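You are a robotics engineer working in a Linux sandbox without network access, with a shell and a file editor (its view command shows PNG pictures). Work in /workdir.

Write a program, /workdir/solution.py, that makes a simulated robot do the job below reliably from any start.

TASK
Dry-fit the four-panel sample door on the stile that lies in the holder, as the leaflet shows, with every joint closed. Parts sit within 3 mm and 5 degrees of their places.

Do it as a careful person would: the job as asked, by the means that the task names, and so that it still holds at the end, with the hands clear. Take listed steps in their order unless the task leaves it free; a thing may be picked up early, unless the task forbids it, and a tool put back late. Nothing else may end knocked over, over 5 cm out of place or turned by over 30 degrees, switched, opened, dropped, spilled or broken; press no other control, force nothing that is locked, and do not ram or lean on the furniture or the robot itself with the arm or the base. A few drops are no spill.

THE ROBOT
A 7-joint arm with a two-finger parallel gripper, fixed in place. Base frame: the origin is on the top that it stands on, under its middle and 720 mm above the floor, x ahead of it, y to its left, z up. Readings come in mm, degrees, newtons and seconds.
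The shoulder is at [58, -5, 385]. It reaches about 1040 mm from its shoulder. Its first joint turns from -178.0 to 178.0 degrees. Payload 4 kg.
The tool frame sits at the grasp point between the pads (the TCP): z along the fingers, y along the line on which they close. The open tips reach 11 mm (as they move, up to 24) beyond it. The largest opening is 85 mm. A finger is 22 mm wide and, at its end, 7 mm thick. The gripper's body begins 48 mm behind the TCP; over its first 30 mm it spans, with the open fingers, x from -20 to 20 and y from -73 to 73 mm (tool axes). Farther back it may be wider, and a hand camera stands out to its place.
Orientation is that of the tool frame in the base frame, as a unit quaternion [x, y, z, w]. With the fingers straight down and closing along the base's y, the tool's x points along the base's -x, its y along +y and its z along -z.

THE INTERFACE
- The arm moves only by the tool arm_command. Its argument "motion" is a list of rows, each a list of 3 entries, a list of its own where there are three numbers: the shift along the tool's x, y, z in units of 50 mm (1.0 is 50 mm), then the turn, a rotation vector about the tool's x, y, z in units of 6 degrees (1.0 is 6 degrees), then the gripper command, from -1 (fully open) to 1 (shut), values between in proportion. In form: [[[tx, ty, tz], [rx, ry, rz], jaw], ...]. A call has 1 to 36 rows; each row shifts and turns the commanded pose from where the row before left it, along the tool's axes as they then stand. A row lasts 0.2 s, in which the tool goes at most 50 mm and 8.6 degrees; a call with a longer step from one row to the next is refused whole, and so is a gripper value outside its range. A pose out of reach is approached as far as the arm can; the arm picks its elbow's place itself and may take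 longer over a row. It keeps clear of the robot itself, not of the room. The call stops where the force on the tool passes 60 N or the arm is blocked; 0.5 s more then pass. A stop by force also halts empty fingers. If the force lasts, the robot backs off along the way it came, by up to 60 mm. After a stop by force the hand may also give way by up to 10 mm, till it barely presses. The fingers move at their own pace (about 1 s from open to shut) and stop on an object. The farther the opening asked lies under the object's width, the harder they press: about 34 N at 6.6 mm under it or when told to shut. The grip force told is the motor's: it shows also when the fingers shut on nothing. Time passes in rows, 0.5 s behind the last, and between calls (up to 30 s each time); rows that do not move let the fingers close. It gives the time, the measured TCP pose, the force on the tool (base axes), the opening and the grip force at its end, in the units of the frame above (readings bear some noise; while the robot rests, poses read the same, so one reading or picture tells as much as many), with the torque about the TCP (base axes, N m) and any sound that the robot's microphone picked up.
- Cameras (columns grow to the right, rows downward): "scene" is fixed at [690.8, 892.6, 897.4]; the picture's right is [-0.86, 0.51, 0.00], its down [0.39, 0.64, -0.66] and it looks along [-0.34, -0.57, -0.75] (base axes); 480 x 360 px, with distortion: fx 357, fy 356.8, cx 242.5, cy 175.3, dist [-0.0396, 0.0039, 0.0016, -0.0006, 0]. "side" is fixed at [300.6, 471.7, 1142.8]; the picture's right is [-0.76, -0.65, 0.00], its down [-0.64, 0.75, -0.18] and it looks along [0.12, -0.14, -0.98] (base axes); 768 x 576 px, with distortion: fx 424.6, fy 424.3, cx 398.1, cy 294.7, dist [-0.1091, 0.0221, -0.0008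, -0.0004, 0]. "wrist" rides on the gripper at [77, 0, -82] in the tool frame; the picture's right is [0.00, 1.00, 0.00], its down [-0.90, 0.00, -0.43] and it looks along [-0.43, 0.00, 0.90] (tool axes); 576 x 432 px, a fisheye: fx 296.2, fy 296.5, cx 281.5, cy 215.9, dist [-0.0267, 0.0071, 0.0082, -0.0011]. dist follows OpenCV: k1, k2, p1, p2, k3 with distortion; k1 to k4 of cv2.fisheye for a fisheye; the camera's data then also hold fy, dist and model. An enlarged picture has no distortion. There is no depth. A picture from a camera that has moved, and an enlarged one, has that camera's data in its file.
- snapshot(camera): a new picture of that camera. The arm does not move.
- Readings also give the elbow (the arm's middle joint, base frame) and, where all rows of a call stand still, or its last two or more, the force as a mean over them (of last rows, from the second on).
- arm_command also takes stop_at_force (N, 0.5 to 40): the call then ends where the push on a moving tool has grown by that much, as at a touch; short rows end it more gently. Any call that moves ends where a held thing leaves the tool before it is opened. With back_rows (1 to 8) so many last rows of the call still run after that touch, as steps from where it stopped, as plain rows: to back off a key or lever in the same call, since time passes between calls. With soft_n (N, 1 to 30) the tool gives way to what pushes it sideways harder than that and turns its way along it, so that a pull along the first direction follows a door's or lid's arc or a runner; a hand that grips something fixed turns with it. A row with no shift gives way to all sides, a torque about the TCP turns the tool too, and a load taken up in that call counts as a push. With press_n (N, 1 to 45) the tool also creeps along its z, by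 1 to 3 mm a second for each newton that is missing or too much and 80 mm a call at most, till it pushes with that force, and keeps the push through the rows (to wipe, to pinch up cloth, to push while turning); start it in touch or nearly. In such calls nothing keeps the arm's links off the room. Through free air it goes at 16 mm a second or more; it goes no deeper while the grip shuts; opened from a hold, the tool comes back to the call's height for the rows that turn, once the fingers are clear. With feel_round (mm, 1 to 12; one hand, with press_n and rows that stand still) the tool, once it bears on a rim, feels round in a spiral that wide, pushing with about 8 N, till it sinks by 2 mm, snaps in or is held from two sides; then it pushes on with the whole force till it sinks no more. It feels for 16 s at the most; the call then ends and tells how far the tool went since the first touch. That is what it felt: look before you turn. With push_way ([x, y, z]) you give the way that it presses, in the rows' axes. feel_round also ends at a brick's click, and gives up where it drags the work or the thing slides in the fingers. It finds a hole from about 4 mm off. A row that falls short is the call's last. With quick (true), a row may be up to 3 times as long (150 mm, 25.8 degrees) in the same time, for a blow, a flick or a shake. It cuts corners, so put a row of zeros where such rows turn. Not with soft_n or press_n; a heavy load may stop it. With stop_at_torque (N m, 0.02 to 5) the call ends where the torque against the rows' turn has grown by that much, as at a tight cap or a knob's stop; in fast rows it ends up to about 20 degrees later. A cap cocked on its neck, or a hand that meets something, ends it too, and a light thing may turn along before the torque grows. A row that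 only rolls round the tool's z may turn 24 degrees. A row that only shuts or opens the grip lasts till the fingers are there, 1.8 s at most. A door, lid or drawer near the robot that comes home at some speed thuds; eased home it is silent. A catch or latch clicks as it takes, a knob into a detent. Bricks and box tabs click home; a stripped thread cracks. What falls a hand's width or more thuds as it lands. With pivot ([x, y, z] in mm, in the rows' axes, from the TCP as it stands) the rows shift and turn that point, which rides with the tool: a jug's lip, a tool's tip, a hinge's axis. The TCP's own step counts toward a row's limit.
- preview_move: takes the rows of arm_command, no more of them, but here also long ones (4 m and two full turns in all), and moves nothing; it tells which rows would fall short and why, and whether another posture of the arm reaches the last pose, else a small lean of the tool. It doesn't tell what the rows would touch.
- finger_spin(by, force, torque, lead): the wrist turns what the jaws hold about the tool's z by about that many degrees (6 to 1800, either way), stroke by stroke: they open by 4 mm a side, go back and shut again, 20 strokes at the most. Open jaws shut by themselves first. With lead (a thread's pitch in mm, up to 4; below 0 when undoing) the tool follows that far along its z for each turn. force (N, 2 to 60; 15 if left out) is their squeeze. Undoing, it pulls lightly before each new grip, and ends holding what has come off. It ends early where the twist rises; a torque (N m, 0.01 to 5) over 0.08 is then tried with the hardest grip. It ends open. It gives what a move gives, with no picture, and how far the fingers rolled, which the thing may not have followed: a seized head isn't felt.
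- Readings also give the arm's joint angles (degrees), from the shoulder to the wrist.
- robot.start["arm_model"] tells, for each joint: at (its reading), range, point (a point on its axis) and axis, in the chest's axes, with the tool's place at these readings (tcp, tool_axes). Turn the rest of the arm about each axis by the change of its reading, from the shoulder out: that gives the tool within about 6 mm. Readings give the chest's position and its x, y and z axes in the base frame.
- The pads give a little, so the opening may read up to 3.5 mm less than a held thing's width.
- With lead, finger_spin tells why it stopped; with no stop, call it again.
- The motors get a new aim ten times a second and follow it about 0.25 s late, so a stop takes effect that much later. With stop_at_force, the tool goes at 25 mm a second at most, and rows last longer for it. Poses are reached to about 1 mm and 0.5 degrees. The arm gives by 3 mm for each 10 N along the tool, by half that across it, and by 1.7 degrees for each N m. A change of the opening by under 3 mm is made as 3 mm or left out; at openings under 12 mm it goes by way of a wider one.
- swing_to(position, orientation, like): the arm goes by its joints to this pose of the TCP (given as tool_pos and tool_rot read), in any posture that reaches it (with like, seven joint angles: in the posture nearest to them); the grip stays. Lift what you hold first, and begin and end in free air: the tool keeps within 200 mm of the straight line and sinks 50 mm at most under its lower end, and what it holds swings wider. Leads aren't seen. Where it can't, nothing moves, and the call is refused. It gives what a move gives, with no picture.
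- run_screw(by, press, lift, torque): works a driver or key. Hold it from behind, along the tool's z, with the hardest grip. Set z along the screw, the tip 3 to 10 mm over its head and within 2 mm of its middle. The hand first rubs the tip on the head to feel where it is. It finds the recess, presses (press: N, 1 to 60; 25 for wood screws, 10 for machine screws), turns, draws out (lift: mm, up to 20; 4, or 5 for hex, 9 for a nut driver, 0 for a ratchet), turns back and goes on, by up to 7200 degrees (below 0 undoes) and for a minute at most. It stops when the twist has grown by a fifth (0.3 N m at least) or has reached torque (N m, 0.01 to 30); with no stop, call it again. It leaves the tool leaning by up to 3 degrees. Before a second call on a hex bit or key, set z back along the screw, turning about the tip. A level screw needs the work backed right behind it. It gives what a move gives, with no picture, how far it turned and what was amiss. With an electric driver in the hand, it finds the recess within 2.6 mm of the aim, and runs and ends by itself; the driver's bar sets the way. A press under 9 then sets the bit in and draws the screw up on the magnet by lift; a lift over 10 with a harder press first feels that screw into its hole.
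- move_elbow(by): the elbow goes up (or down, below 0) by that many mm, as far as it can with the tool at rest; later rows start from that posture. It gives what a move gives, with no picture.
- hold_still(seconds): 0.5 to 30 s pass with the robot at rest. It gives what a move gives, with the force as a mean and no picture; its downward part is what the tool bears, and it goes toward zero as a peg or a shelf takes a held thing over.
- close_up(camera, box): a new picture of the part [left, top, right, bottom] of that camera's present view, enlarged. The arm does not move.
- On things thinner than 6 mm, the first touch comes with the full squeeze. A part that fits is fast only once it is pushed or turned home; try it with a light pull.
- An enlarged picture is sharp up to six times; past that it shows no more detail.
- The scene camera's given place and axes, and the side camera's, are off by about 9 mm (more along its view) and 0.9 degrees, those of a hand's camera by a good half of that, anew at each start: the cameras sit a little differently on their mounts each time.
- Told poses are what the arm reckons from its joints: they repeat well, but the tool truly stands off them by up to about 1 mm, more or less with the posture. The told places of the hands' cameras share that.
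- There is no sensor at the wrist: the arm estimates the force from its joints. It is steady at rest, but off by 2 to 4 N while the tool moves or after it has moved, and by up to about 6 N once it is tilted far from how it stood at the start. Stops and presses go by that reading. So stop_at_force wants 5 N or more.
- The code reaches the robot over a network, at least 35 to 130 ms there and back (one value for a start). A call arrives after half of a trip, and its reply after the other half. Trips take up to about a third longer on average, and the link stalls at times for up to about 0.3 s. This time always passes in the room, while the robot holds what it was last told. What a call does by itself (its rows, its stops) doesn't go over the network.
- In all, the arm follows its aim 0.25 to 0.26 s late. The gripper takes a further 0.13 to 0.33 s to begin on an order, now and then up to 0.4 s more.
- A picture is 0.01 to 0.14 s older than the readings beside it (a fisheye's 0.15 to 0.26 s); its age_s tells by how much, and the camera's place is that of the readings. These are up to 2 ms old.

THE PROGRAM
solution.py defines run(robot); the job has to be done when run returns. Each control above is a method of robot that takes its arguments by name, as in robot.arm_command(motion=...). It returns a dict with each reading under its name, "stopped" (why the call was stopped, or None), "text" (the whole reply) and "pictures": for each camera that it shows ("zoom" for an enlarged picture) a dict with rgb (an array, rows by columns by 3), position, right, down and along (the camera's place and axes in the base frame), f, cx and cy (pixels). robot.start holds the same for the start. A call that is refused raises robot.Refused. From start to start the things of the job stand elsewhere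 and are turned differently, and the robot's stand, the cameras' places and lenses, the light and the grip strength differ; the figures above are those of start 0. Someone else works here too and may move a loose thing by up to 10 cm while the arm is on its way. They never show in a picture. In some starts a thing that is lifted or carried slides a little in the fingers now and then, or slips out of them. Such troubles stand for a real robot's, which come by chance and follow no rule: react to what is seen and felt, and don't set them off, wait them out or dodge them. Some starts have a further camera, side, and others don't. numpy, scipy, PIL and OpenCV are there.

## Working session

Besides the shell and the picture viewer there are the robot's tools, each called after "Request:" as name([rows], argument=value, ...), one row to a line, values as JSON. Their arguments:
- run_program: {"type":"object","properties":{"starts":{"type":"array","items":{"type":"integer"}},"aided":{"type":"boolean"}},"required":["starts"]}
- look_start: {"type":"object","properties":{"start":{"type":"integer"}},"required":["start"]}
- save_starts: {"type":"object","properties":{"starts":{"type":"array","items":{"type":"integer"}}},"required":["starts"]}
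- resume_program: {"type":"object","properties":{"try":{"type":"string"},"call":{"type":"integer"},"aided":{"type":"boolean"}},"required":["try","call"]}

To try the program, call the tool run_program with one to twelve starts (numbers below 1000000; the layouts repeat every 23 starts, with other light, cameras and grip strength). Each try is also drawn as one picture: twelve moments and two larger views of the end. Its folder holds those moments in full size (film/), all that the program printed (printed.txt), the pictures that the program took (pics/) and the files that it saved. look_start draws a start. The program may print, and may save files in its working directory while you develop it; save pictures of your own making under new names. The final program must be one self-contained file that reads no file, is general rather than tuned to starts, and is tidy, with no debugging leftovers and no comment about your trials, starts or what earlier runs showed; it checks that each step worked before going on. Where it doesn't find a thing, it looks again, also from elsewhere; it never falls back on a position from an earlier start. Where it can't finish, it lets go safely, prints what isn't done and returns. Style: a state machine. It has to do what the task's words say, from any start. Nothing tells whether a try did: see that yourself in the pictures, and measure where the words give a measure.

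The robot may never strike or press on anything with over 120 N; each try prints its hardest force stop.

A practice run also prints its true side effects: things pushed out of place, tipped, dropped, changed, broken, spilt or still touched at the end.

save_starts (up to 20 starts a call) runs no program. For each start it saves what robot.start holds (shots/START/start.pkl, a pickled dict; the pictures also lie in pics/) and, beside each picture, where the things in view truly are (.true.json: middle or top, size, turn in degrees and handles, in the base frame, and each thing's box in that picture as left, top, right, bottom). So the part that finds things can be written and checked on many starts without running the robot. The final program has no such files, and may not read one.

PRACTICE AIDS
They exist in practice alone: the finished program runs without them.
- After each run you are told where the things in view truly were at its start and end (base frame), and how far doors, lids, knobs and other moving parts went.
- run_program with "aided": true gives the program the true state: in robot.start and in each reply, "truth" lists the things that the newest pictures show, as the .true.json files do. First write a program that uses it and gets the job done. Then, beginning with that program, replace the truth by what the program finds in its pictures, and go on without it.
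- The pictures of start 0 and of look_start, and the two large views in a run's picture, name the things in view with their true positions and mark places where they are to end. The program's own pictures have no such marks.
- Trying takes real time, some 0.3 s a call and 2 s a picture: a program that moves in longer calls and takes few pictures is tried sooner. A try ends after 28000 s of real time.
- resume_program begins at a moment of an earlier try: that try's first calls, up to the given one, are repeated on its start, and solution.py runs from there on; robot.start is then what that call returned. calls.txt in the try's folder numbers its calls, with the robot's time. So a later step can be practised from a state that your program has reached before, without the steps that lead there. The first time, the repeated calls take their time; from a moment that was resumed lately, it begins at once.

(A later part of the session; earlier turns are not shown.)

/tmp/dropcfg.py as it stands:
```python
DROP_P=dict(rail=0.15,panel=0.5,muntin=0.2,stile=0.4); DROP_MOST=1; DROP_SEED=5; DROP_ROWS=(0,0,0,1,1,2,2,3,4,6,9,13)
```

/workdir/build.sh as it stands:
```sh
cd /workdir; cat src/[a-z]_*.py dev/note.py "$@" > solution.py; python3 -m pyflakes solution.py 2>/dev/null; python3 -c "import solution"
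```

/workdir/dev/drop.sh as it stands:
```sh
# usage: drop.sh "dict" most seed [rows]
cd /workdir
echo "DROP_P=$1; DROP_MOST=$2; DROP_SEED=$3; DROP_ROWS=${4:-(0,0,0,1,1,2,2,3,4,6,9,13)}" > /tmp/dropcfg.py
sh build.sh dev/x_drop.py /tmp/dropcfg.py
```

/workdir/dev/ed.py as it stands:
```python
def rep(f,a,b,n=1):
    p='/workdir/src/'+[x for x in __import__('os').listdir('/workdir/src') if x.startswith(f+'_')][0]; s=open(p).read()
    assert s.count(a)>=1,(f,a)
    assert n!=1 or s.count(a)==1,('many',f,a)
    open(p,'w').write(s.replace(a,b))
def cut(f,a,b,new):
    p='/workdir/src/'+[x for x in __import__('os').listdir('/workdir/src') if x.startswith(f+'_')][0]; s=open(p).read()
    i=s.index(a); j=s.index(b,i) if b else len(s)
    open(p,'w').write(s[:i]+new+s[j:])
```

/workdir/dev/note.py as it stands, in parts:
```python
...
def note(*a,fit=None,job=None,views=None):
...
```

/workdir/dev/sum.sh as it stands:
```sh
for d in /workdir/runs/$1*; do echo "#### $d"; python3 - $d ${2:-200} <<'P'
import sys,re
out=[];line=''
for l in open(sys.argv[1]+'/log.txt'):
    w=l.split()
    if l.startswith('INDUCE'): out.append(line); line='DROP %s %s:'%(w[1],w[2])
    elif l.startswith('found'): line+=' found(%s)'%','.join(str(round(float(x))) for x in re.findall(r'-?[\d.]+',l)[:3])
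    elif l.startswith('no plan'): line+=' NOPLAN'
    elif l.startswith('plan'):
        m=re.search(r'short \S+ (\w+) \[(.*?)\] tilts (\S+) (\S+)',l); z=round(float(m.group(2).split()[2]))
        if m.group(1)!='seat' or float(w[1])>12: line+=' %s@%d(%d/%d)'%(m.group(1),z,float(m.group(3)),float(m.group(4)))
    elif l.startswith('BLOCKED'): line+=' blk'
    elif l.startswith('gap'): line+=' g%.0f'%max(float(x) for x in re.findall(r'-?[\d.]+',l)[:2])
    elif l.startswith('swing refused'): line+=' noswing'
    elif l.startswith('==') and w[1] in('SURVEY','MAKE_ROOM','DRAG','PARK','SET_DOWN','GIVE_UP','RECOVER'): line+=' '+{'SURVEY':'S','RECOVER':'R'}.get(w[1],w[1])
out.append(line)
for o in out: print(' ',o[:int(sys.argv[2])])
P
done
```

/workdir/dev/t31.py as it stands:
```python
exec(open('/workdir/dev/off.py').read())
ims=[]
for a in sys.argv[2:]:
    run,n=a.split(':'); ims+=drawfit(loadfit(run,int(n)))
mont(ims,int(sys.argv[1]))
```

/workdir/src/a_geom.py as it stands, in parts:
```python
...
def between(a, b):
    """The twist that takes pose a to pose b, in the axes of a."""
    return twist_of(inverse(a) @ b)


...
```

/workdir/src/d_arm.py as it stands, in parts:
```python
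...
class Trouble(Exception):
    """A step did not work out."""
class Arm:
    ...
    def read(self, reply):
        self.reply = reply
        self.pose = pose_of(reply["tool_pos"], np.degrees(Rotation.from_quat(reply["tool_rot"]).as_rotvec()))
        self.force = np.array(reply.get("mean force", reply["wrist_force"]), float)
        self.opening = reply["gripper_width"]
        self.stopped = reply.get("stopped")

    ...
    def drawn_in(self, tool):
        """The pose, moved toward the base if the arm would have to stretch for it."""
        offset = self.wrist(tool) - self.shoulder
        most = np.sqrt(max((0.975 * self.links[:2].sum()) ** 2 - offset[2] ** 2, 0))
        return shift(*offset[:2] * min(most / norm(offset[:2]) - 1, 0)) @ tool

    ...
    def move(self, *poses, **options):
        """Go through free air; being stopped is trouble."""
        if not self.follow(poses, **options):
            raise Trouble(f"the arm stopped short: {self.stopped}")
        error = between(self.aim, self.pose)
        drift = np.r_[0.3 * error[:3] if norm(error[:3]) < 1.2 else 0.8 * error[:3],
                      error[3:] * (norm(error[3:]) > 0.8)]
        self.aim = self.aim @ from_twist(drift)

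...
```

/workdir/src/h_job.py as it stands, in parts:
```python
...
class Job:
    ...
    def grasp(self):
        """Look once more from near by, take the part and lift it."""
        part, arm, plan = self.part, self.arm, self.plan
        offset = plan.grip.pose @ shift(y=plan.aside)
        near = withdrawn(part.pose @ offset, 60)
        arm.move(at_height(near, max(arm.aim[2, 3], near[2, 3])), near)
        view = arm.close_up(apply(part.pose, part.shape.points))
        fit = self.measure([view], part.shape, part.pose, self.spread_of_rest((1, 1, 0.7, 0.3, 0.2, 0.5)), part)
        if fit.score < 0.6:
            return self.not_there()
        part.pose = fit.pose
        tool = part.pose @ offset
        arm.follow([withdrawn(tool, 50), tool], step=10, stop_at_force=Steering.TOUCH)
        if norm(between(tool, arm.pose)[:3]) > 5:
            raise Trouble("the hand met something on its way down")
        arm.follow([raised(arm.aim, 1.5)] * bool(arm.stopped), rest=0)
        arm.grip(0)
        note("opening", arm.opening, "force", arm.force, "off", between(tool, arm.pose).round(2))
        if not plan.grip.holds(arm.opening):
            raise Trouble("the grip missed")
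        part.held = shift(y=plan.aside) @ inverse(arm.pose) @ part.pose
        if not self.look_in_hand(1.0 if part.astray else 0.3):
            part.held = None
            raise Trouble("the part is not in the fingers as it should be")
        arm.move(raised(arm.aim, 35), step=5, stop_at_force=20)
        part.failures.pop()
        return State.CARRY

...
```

```bash
cd /workdir; cat > /tmp/e1.py <<'E'
exec(open('/workdir/dev/ed.py').read())
rep('d','0.975 * self','0.98 * self')
rep('h','''            raise Trouble("the hand met something on its way down")''','''            note("MET", between(tool, arm.pose).round(1), arm.force, arm.stopped)
            raise Trouble("the hand met something on its way down")''')
rep('d','''            raise Trouble(f"the arm stopped short: {self.stopped}")
        error''','''            note("SHORT", between(poses[-1], self.pose).round(1), self.force, self.stopped)
            raise Trouble(f"the arm stopped short: {self.stopped or 'it could not follow'}")
        error''')
E
python3 /tmp/e1.py; sed -i "s/    elif l.startswith('BLOCKED')/    elif l.startswith('MET'): line+=' MET'\n    elif l.startswith('BLOCKED')/" dev/sum.sh; sh dev/drop.sh "dict(rail=0.25,panel=0.5,muntin=0.25,stile=0.5)" 1 6
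```

```text
(no output)
```

Request:
run_program(starts=[25,28,30,33], aided=true)

```text
start 25: the program ran to its end; ended at 3919 s after 1688 calls; force stops 0; side effects: none; picture: runs/032_start25/film.png
truly, at the start (base frame, mm): door stile middle [365.0, -145.0, 20.0], turned 47.0 degrees; wide door rail middle [-55.0, -218.0, 104.0], turned 53.0 degrees; lock rail middle [105.0, -338.0, 104.0], turned 53.0 degrees; narrow door rail middle [25.0, -278.0, 104.0], turned 53.0 degrees; short raised panel middle [684.0, 148.0, 47.0], turned 61.0 degrees; short raised panel middle [579.0, 207.0, 47.0], turned 61.0 degrees; short muntin middle [537.0, -75.0, 15.0], turned 43.0 degrees; long raised panel middle [631.0, 178.0, 47.0], turned 61.0 degrees; long raised panel middle [526.0, 236.0, 47.0], turned 61.0 degrees; long muntin middle [341.0, -262.0, 15.0], turned 49.0 degrees; door stile middle [308.0, -67.0, 32.0], turned 45.0 degrees
truly, at the end (base frame, mm): door stile middle [255.0, -18.0, 20.0], turned -135.0 degrees; wide door rail middle [187.0, -188.0, 122.0], turned 45.0 degrees; lock rail middle [296.0, -78.0, 122.0], turned 45.0 degrees; narrow door rail middle [435.0, 60.0, 122.0], turned 45.0 degrees; short raised panel middle [243.0, -132.0, 79.0], turned 45.0 degrees; short raised panel middle [244.0, -131.0, 164.0], turned -135.0 degrees; short muntin middle [243.0, -131.0, 122.0], turned 45.0 degrees; long raised panel middle [367.0, -8.0, 79.0], turned 45.0 degrees; long raised panel middle [366.0, -8.0, 164.0], turned -135.0 degrees; long muntin middle [368.0, -7.0, 122.0], turned -135.0 degrees; door stile middle [307.0, -68.0, 32.0], turned 45.0 degrees
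CARRY: the arm stopped short: INDUCED DROP at row 1
CARRY: the arm stopped short: stopped in row 21: the held thing left the tool; the commanded pose is now the measured one
CARRY: the arm stopped short: INDUCED DROP at row 2
GRASP: the part is not in the fingers as it should be
CARRY: the arm stopped short: INDUCED DROP at row 3
CARRY: the arm stopped short: INDUCED DROP at row 9
GRASP: the grip missed
CARRY: the arm stopped short: INDUCED DROP at row 0
CARRY: the arm stopped short: INDUCED DROP at row 4
ALIGN: the arm stopped short: stopped in row 4: the held thing left the tool; the commanded pose is now the measured one
Not done, still to fit: top stile (step 6).

start 28: the program ran to its end; ended at 993 s after 555 calls; force stops 0; side effects: none; picture: runs/032_start28/film.png
truly, at the start (base frame, mm): door stile middle [370.0, -136.0, 20.0], turned 44.0 degrees; wide door rail middle [-38.0, -240.0, 104.0], turned 63.0 degrees; lock rail middle [141.0, -330.0, 104.0], turned 63.0 degrees; narrow door rail middle [52.0, -285.0, 104.0], turned 63.0 degrees; short raised panel middle [611.0, 60.0, 47.0], turned 14.0 degrees; short raised panel middle [582.0, 177.0, 47.0], turned 14.0 degrees; short muntin middle [485.0, -108.0, 15.0], turned 38.0 degrees; long raised panel middle [596.0, 118.0, 47.0], turned 14.0 degrees; long raised panel middle [567.0, 235.0, 47.0], turned 14.0 degrees; long muntin middle [357.0, -239.0, 15.0], turned 34.0 degrees; door stile middle [308.0, -67.0, 32.0], turned 45.0 degrees; leaflet middle [309.0, 292.0, 133.0], turned 58.0 degrees; panel stand middle [589.0, 147.0, 10.0], turned 14.0 degrees
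truly, at the end (base frame, mm): door stile middle [309.0, -67.0, 212.0], turned 45.0 degrees; wide door rail middle [188.0, -187.0, 122.0], turned 45.0 degrees; lock rail middle [298.0, -77.0, 122.0], turned 45.0 degrees; narrow door rail middle [436.0, 60.0, 122.0], turned 45.0 degrees; short raised panel middle [244.0, -131.0, 79.0], turned -135.0 degrees; short raised panel middle [245.0, -131.0, 164.0], turned 45.0 degrees; short muntin middle [245.0, -131.0, 122.0], turned 45.0 degrees; long raised panel middle [369.0, -7.0, 164.0], turned 45.0 degrees; long raised panel middle [369.0, -7.0, 79.0], turned -135.0 degrees; long muntin middle [368.0, -7.0, 122.0], turned 45.0 degrees; door stile middle [308.0, -67.0, 32.0], turned 45.0 degrees
CARRY: the arm stopped short: INDUCED DROP at row 1
The door is fitted, with every joint closed.

start 30: the program ran to its end; ended at 1971 s after 918 calls; force stops 1, the hardest at 60 N; side effects: none; picture: runs/032_start30/film.png
truly, at the start (base frame, mm): door stile middle [388.0, -142.0, 20.0], turned 45.0 degrees; wide door rail middle [-54.0, -225.0, 104.0], turned 59.0 degrees; lock rail middle [117.0, -330.0, 104.0], turned 59.0 degrees; narrow door rail middle [31.0, -278.0, 104.0], turned 59.0 degrees; short raised panel middle [624.0, 156.0, 47.0], turned 68.0 degrees; short raised panel middle [513.0, 202.0, 47.0], turned 68.0 degrees; short muntin middle [530.0, -84.0, 15.0], turned 35.0 degrees; long raised panel middle [569.0, 179.0, 47.0], turned 68.0 degrees; long raised panel middle [458.0, 224.0, 47.0], turned 68.0 degrees; long muntin middle [369.0, -231.0, 15.0], turned 47.0 degrees; door stile middle [308.0, -67.0, 32.0], turned 45.0 degrees; panel stand middle [541.0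, 190.0, 10.0], turned 68.0 degrees
truly, at the end (base frame, mm): door stile middle [309.0, -67.0, 212.0], turned 45.0 degrees; wide door rail middle [188.0, -187.0, 122.0], turned 45.0 degrees; lock rail middle [298.0, -77.0, 122.0], turned 45.0 degrees; narrow door rail middle [436.0, 60.0, 122.0], turned 45.0 degrees; short raised panel middle [245.0, -130.0, 164.0], turned -135.0 degrees; short raised panel middle [244.0, -131.0, 79.0], turned 45.0 degrees; short muntin middle [244.0, -131.0, 122.0], turned 45.0 degrees; long raised panel middle [368.0, -7.0, 79.0], turned 45.0 degrees; long raised panel middle [369.0, -7.0, 164.0], turned 45.0 degrees; long muntin middle [369.0, -6.0, 122.0], turned -135.0 degrees; door stile middle [308.0, -67.0, 32.0], turned 45.0 degrees
CARRY: the arm stopped short: INDUCED DROP at row 3
GRASP: the arm stopped short: stopped in row 6: the force on the tool passed its limit at 60 N (the readings are from after the stop); the commanded pose is now the measured one
CARRY: the arm stopped short: INDUCED DROP at row 0
CARRY: the arm stopped short: INDUCED DROP at row 2
CARRY: the arm stopped short: stopped in row 7: the held thing left the tool; the commanded pose is now the measured one
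The door is fitted, with every joint closed.

start 33: the program ran to its end; ended at 4032 s after 1622 calls; force stops 0; side effects: pd stile2 on the floor; picture: runs/032_start33/film.png
truly, at the start (base frame, mm): door stile middle [366.0, 314.0, 20.0], turned 88.0 degrees; wide door rail middle [205.0, -72.0, 104.0], turned 75.0 degrees; lock rail middle [398.0, -123.0, 104.0], turned 75.0 degrees; narrow door rail middle [302.0, -98.0, 104.0], turned 75.0 degrees; short raised panel middle [361.0, 657.0, 47.0], turned 86.0 degrees; short raised panel middle [242.0, 666.0, 47.0], turned 86.0 degrees; short muntin middle [431.0, 382.0, 15.0], turned 91.0 degrees; long raised panel middle [302.0, 661.0, 47.0], turned 86.0 degrees; long raised panel middle [182.0, 670.0, 47.0], turned 86.0 degrees; long muntin middle [428.0, 137.0, 15.0], turned 98.0 degrees; door stile middle [265.0, 270.0, 32.0], turned 90.0 degrees; leaflet middle [-61.0, 552.0, 133.0], turned 89.0 degrees; panel stand middle [272.0, 663.0, 10.0], turned 86.0 degrees
truly, at the end (base frame, mm): door stile middle [990.0, 322.0, -707.0], turned 155.0 degrees; wide door rail middle [265.0, 100.0, 122.0], turned 90.0 degrees; lock rail middle [265.0, 256.0, 122.0], turned 90.0 degrees; narrow door rail middle [266.0, 451.0, 122.0], turned 90.0 degrees; short raised panel middle [265.0, 181.0, 79.0], turned -90.0 degrees; short raised panel middle [265.0, 182.0, 164.0], turned 90.0 degrees; short muntin middle [265.0, 180.0, 122.0], turned -90.0 degrees; long raised panel middle [265.0, 355.0, 79.0], turned -90.0 degrees; long raised panel middle [265.0, 356.0, 164.0], turned 90.0 degrees; long muntin middle [265.0, 356.0, 122.0], turned 90.0 degrees; door stile middle [265.0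, 271.0, 32.0], turned 90.0 degrees
CARRY: the arm stopped short: INDUCED DROP at row 6
CARRY: the arm stopped short: INDUCED DROP at row 4
GRASP: the arm stopped short: stopped in row 7: the held thing left the tool; the commanded pose is now the measured one
RECOVER: the arm stopped short: it could not follow
CARRY: the arm stopped short: stopped in row 9: the held thing left the tool; the commanded pose is now the measured one
CARRY: the arm stopped short: INDUCED DROP at row 6
CARRY: the arm stopped short: INDUCED DROP at row 0
CARRY: the arm stopped short: INDUCED DROP at row 1
CARRY: the arm stopped short: stopped in row 15: the held thing left the tool; the commanded pose is now the measured one
CARRY: the arm stopped short: INDUCED DROP at row 4
CARRY: the arm stopped short: INDUCED DROP at row 3
SURVEY: the arm stopped short: it could not follow
RECOVER: the arm stopped short: it could not follow
RECOVER: the arm stopped short: it could not follow
RECOVER: the arm stopped short: it could not follow
Not done, still to fit: top stile (step 6).
```

```bash
cd /workdir; sh dev/sum.sh 032 330
```

```text
#### /workdir/runs/032_start25
   S g1 g0 g0 seat@79(14/14)
  DROP short panel: R S found(564,204,47) slot@50(21/0) R S found(638,173,46) found(519,240,47) found(683,148,47) seat@79(14/14) g1 seat@79(33/29)
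  DROP long panel: R S found(606,148,34) slot@93(47/44) seat@79(60/29) R S seat@79(59/29) blk g1
  DROP short muntin: R S found(473,-85,14) NOPLAN g-0 NOPLAN S found(473,-85,14) NOPLAN MAKE_ROOM spot@20(30/29) g0 NOPLAN NOPLAN S S found(524,147,82) seat@164(58/29) S found(520,241,46) S found(523,149,81) seat@164(60/29) S found(518,239,46)
  DROP long panel: R S found(453,215,10) spot@8(11/0) R S spot@8(11/0) slot@92(44/44) seat@164(59/29) g1 S S S found(547,79,10) spot@8(10/0)
  DROP short panel: R S found(569,73,14) slot@68(37/44) seat@164(60/29) g1
  DROP top stile: R S found(245,-347,19) blk R S found(255,-19,20) NOPLAN S S found(252,-15,20) NOPLAN MAKE_ROOM DRAG S found(255,-18,20) NOPLAN S found(255,-18,19) NOPLAN MAKE_ROOM DRAG S S found(254,-18,17) NOPLAN S found(252,-15,20) NOPLAN MAKE_ROOM DRAG S found(254,-18,20) NOPLAN S found(324,-97,30) NOPLAN MAKE_ROOM DRAG S fou
#### /workdir/runs/032_start28
   S g-1 g-1 g-1 seat@79(15/14) g0 seat@79(30/29) blk g0 g0 blk g-0 g0
  DROP long panel: R S found(592,120,47) g0 g2 g2
#### /workdir/runs/032_start30
   S g-1 g-1 g-1 seat@79(15/14) g-1 seat@79(30/29)
  DROP long panel: R S found(561,118,28) slot@91(48/45) seat@79(59/29) S found(590,171,91) seat@79(61/29) R S slot@46(47/44) seat@79(30/29) g0 g0 g-0 g1
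  DROP long panel: R S found(459,226,47) g0
  DROP top stile: R S found(360,-113,19) NOPLAN S found(360,-114,21) NOPLAN MAKE_ROOM DRAG S found(386,-140,17) spot@212(44/45) R S found(375,-157,19) spot@212(30/60) seat@212(60/29) g1 g3
#### /workdir/runs/032_start33
   S g0
  DROP lock rail: R S found(343,29,93) g0 g-0 seat@79(15/15)
  DROP short panel: R S found(310,660,47) found(254,588,22) spot@8(1/20) slot@68(44/43) R R S found(357,-272,8) slot@65(45/45) R S found(342,-195,7) NOPLAN seat@79(14/0)
  DROP long panel: R S found(301,604,27) NOPLAN slot@92(29/59) NOPLAN spot@35(45/45) S found(279,664,91) NOPLAN spot@35(47/45) NOPLAN seat@79(30/30) g0 NOPLAN seat@79(15/15) g0
  DROP short muntin: R S found(450,382,12) slot@66(44/44) spot@15(44/45) g-0 g-0 NOPLAN
  DROP long panel: R S found(181,665,47) NOPLAN g0 NOPLAN S found(342,-195,8) NOPLAN MAKE_ROOM DRAG S found(301,-235,7) slot@68(45/44) R S found(346,656,66) spot@35(47/45)
  DROP short panel: R S found(290,-216,8) spot@8(19/20) slot@67(44/44) slot@46(34/54) g0
  DROP top stile: R S found(296,285,38) spot@13(45/20) S R R R R S found(300,291,31) NOPLAN S found(235,289,27) NOPLAN MAKE_ROOM DRAG S S found(235,269,25) NOPLAN S found(297,256,29) NOPLAN MAKE_ROOM DRAG S found(491,768,104) NOPLAN S S found(69,930,54) NOPLAN MAKE_ROOM DRAG S found(296,293,14) NOPLAN S found(384,912,58) NOPLAN MA
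```

```bash
cd /workdir; cat > dev/lg.sh <<'E'
# lg.sh RUN PATTERN before after [which] : tidy excerpt of a log round a match
f=/workdir/runs/$1/log.txt; n=$(grep -n "$2" $f | sed -n "${5:-1}p" | cut -d: -f1)
sed -n "$((n-$3)),$((n+$4))p" $f | grep -v "^swing \[\|steer\|^place\|^slots\|^hull\|^groove" | sed 's/  */ /g; s/\(\.[0-9]\)[0-9]*/\1/g; s/ (step .)//; s/sup .*score/score/; s/\. / /g; s/; the commanded.*//' | cut -c1-150
E
echo "--- 30"; sh dev/lg.sh 032_start30 "^SHORT.*60 N" 8 3; echo "--- 33"; sh dev/lg.sh 032_start33 "^found \[ *29[56]\.[0-9]* *28[45]" 0 42; echo "--- 25"; sh dev/lg.sh 032_start25 "^found \[ *24[45]\.[0-9]* *-34" 0 62; grep "^drag\|^touched\|^pressed" runs/032*/log.txt | sed 's/  */ /g; s/\(\.[0-9]\)[0-9]*/\1/g; s/runs.032_//; s/stopped in.*/stop/' | cut -c1-140 | head -24
```

```text
--- 30
fallen [(0.8, 1970), (0.8, 1970), (0.6, 1888)]
found [589.8 170.6 91 -89.5 -43.2 -73.7] 0.8 [0.7 0.7 0.8 0.7 0.8 0.7] #82
== CHOOSE long panel 733.4 [20.5, 43.6, -0.8, 53.0, 3.5, 83.5, 83.3]
== APPROACH long panel 733.4 [20.5, 43.6, -0.8, 53.0, 3.5, 83.5, 83.3]
plan 47.8 [ -26 0 24 -0 -150 -0.] 1 16.0 open 40.0 aside 4 short 21 seat [368 -7 79 -0 -0 45.] tilts 61.0 29.9
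 fit [ 0.1 1.3 -0.7 -0.1 -0.2 0.2] score 0.8 #83
== GRASP long panel 756.8 [-15.2, 51.5, -1.5, 102.7, -75.0, 63.8, -47.8]
SHORT [-55.6 -10.7 -27.8 3.5 -4.2 -3.3] [0.5 0.1 2.7] stopped in row 6: the force on the tool passed its limit at 60 N (the readings are from after th
== RECOVER long panel 758.8 [-17.8, 58.5, -4.2, 99.1, -80.7, 62.1, -38.0]
== SURVEY long panel 766.5 [-16.5, 36.7, -2.3, 93.8, -70.6, 70.1, -66.9]
--- 33
found [295.5 285.1 37.7 -98.5 99 -43.7] 0.8 [0.4 0.8 0.8 0.6 0.7 0.7] #279
== CHOOSE top stile 2653.2 [59.9, 14.5, 0.8, 104.9, 3.1, 61.1, 79.0]
== APPROACH top stile 2653.2 [59.9, 14.5, 0.8, 104.9, 3.1, 61.1, 79.0]
plan 127.7 [ 7 24 -0 89 -16 -16.] 2 40.0 open 51.0 aside 3 short 0.0 spot [392 218 13 69 69 69.] tilts 45.4 20.0
 fit [-0.0 -4.5 1.3 1.1 -0.7 -0.7] score 0.9 #280
== GRASP top stile 2674.5 [46.0, 54.0, 9.1, 71.5, -14.2, 100.4, 63.5]
 fit [-0.0 0.2 -1.5 -0.0 0.6 0.1 ] score 0.5 #281
== SURVEY top stile 2677.0 [43.2, 72.3, 9.9, 60.0, -15.1, 95.8, 66.6]
SHORT [ 8.7 23.5 23.4 0.1 0 0.2] [ 1.2 0 -1.1] None
== RECOVER top stile 2680.7 [31.8, 54.4, -18.0, 54.7, -0.1, 117.5, 48.9]
SHORT [ 7 20.3 18.7 -0.5 0.7 0.1] [ 1.5 -1.3 0.5] None
== RECOVER top stile 2686.0 [32.9, 53.2, -14.4, 54.8, -2.1, 117.6, 50.5]
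SHORT [ 4.7 15.8 15.9 -0.2 0.6 0.4] [ 0.5 -0.6 -0.3] None
== RECOVER top stile 2691.2 [32.4, 52.3, -14.6, 54.9, -2.3, 117.4, 50.6]
SHORT [ 4.7 11.9 12.8 -0 0 -0 ] [ 2 -0.2 -0.3] None
== RECOVER top stile 2696.5 [31.5, 52.2, -17.0, 54.5, -1.2, 117.6, 49.5]
== SURVEY top stile 2701.8 [27.9, 52.6, -25.5, 54.4, 2.7, 117.4, 45.3]
survey #282
[('top stile', None)]
== HUNT top stile 2714.6 [44.8, 35.0, -25.2, 62.4, 16.5, 73.7, -10.2]
hunt top stile [311 253 37 3 1 90.] #283
fallen [(0.7, 1159), (0.5, 1514), (0.8, 964), (0.8, 863), (0.6, 900), (0.5, 1557), (0.6, 992), (0.8, 872), (0.8, 958), (0.5, 1571), (0.8, 710), (0.8, 
hunt top stile [513 369 69 -73 -68 82.] #284
fallen [(0.7, 989), (0.7, 1286), (0.4, 2511), (0.6, 1316), (0.7, 973), (0.6, 1688), (0.4, 2564), (0.6, 1990), (0.6, 2321), (0.7, 842), (0.6, 1279), (0
found [300.5 291.3 30.7 -75.7 75.4 -65.1] 0.6 [0.4 0.6 0.6 0.6 0.7 0.6 ] #285
== CHOOSE top stile 2782.8 [43.9, 41.4, -3.0, 58.3, 5.0, 80.7, 82.4]
no plan top stile [300 291 31 75 76 65.]
== SURVEY top stile 2782.8 [43.9, 41.4, -3.0, 58.3, 5.0, 80.7, 82.4]
--- 25
found [ 245.1 -347.3 19.4 -0.7 -0.2 29.3] 0.9 [0.9 1 1 1 1 0.9] #305
== CHOOSE top stile 2752.0 [-53.2, 19.5, -1.0, 104.2, 4.1, 57.3, 78.4]
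== APPROACH top stile 2752.0 [-53.2, 19.5, -1.0, 104.2, 4.1, 57.3, 78.4]
plan 7.8 [ 10 -0 14 -0 -155 -0.] 1 26.0 open 42.0 aside 0 short 0 seat [307 -67 212 0 -0 45.] tilts 24.9 24.9
 fit [ 0.1 -0.2 0.3 0.0 0.0 0.0] score 1.0 #306
== GRASP top stile 2776.2 [-38.6, 18.7, 2.0, 96.4, 23.6, 74.8, -118.8]
 fit [-0 -0.2 0.1 0.0 0.0 0.0] score 1.0 #307
opening 25.9 force [-0.1 -2.0 -0.5] off [ 0.9 0.1 0.8 -0.3 0.3 0.2]
 fit [-0.0 0.2 -0.3 -0.0 0.0 -0.0] score 1.0 #308
 in hand [ 1.3 0.0 -0.1 -0.1 -0.2 0.3]
== CARRY top stile 2786.9 [-34.9, 51.1, 10.6, 113.2, 34.7, 28.7, -141.4]
== ALIGN top stile 2792.1 [-2.0, 19.6, -8.6, 117.7, 19.7, 65.0, -153.9]
 fit [-0 0.2 -2.4 -0.0 0 -0.0] score 1.0 #309
 in hand [ 1.3 0.3 -2.6 -0.1 -0.2 0.2]
 fit [-0.1 -0.1 -1.1 -0.0 0.0 0.0] score 0.9 #310
 fit [-1.1 0.3 0.2 -0.0 0.0 0.0] score 0.9 #311
 fit [-0.0 -0.2 1.3 0.0 0.0 0.0] score 1.0 #312
 fit [ 1.0 -0.0 0.0 -0.0 -0.3 -0.0] score 1.0 #313
 in hand [ 2.3 0.0 -1.1 -0.1 -0.4 0.2]
== ENTER top stile 2805.4 [-1.0, 20.2, -7.5, 118.9, 20.1, 63.4, -154.3]
 fit [-0.0 -0.1 -0.1 0 0.3 -0.0] score 1.0 #314
 fit [ 0.0 -0.0 0.3 0.1 -0.2 -0.0] score 1.0 #315
 in hand [ 2.3 -0.0 -0.9 -0.0 -0.3 0.1]
 higher end -3.1 [ 0.2 -0.3 20.8 0.0 0.0 -0.0]
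BLOCKED at [ 0.4 -0.1 16.9 0.0 0.3 -0.0] 16.3 [ 0.3 -3.9 7.1 ]
== ALIGN top stile 2824.8 [-0.5, 19.5, -6.9, 118.5, 19.7, 64.2, -153.7]
 fit [-0.0 0.4 -1.8 -0.0 0.1 0.0] score 1.0 #316
 in hand [ 2.3 0.4 -2.8 -0.0 -0.2 0.2 ]
SHORT [-66.8 0.5 -32.3 -0.2 0.1 -0 ] [ 2 -2.8 -0.8] stopped in row 4: the held thing left the tool
== RECOVER top stile 2827.7 [1.5, 10.0, -9.7, 131.1, 17.2, 62.0, -157.7]
== SURVEY top stile 2834.6 [1.0, 1.4, -9.4, 122.8, 14.5, 77.8, -151.4]
survey #317
[('top stile', None)]
== HUNT top stile 2860.7 [28.3, 7.4, -1.5, 100.2, -0.2, 60.4, 0.5]
hunt top stile [259 -17 24 -8 -4 46.] #318
fallen [(0.9, 1421), (0.9, 1233), (0.7, 2466), (0.8, 1309), (0.7, 2579), (0.8, 1438), (0.9, 1534), (0.9, 1234), (0.9, 1547), (0.9, 1249), (0.7, 2466),
start30/log.txt:drag [ 360. -114. 57. 166. -69. -0.] [ 391. -146. 57. 166. -69. -0.]
start30/log.txt:touched 7.0 [-1.6 -1. 2.6] stop
start30/log.txt:pressed 7.0 [-1.9 -0.9 4.8] None
start30/log.txt:dragged [-1.8 -0.4 -7.0 0.1 -0.3 0.0] [-2. 2.3 7.4] None
start33/log.txt:drag [ 342. -195. 40. 127. 127. 0.] [ 300. -238. 40. 127. 127. 0.]
start33/log.txt:touched -0.9 [ 0.2 -1.8 1.8] stop
start33/log.txt:pressed -0.9 [-0.1 -1.7 3.7] None
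start33/log.txt:dragged [ 1.1 -0.1 0.7 -0.0 0.0 -0.0] [4.3 1.3 6.4] None
```

```bash
cd /workdir; python3 - <<'E'
from PIL import Image
import glob
ims=[]
for r in ('032_start25','032_start33'):
    im=Image.open(f'runs/{r}/film.png'); print(im.size); ims.append(im.crop((0,600,1280,1000)))
W=Image.new('RGB',(1280,800))
for i,m in enumerate(ims): W.paste(m,(0,400*i))
W.save('/tmp/b.png')
E
python3 dev/t31.py 4 032_start33:279 032_start33:280 032_start33:281 032_start30:83 2>&1 | tail -3; sh dev/lg.sh 032_start30 "^SHORT.*60 N" 22 -8 | cut -c1-140
```

```text
(1280, 1000)
(1280, 1000)
[('long panel', None), ('short muntin (step 4)', [531.0, -84.5, 13.9, 0.3, 0.0, 34.7]), ('long muntin (step 4)', [368.8, -230.1, 16.3, 0.3, 
== HUNT long panel 700.9 [25.3, 7.8, -4.5, 99.8, 0.3, 60.3, -0.2]
hunt long panel [640 153 74 -50 73 22.] #81
fallen [(0.8, 1970), (0.8, 1970), (0.6, 1888)]
```

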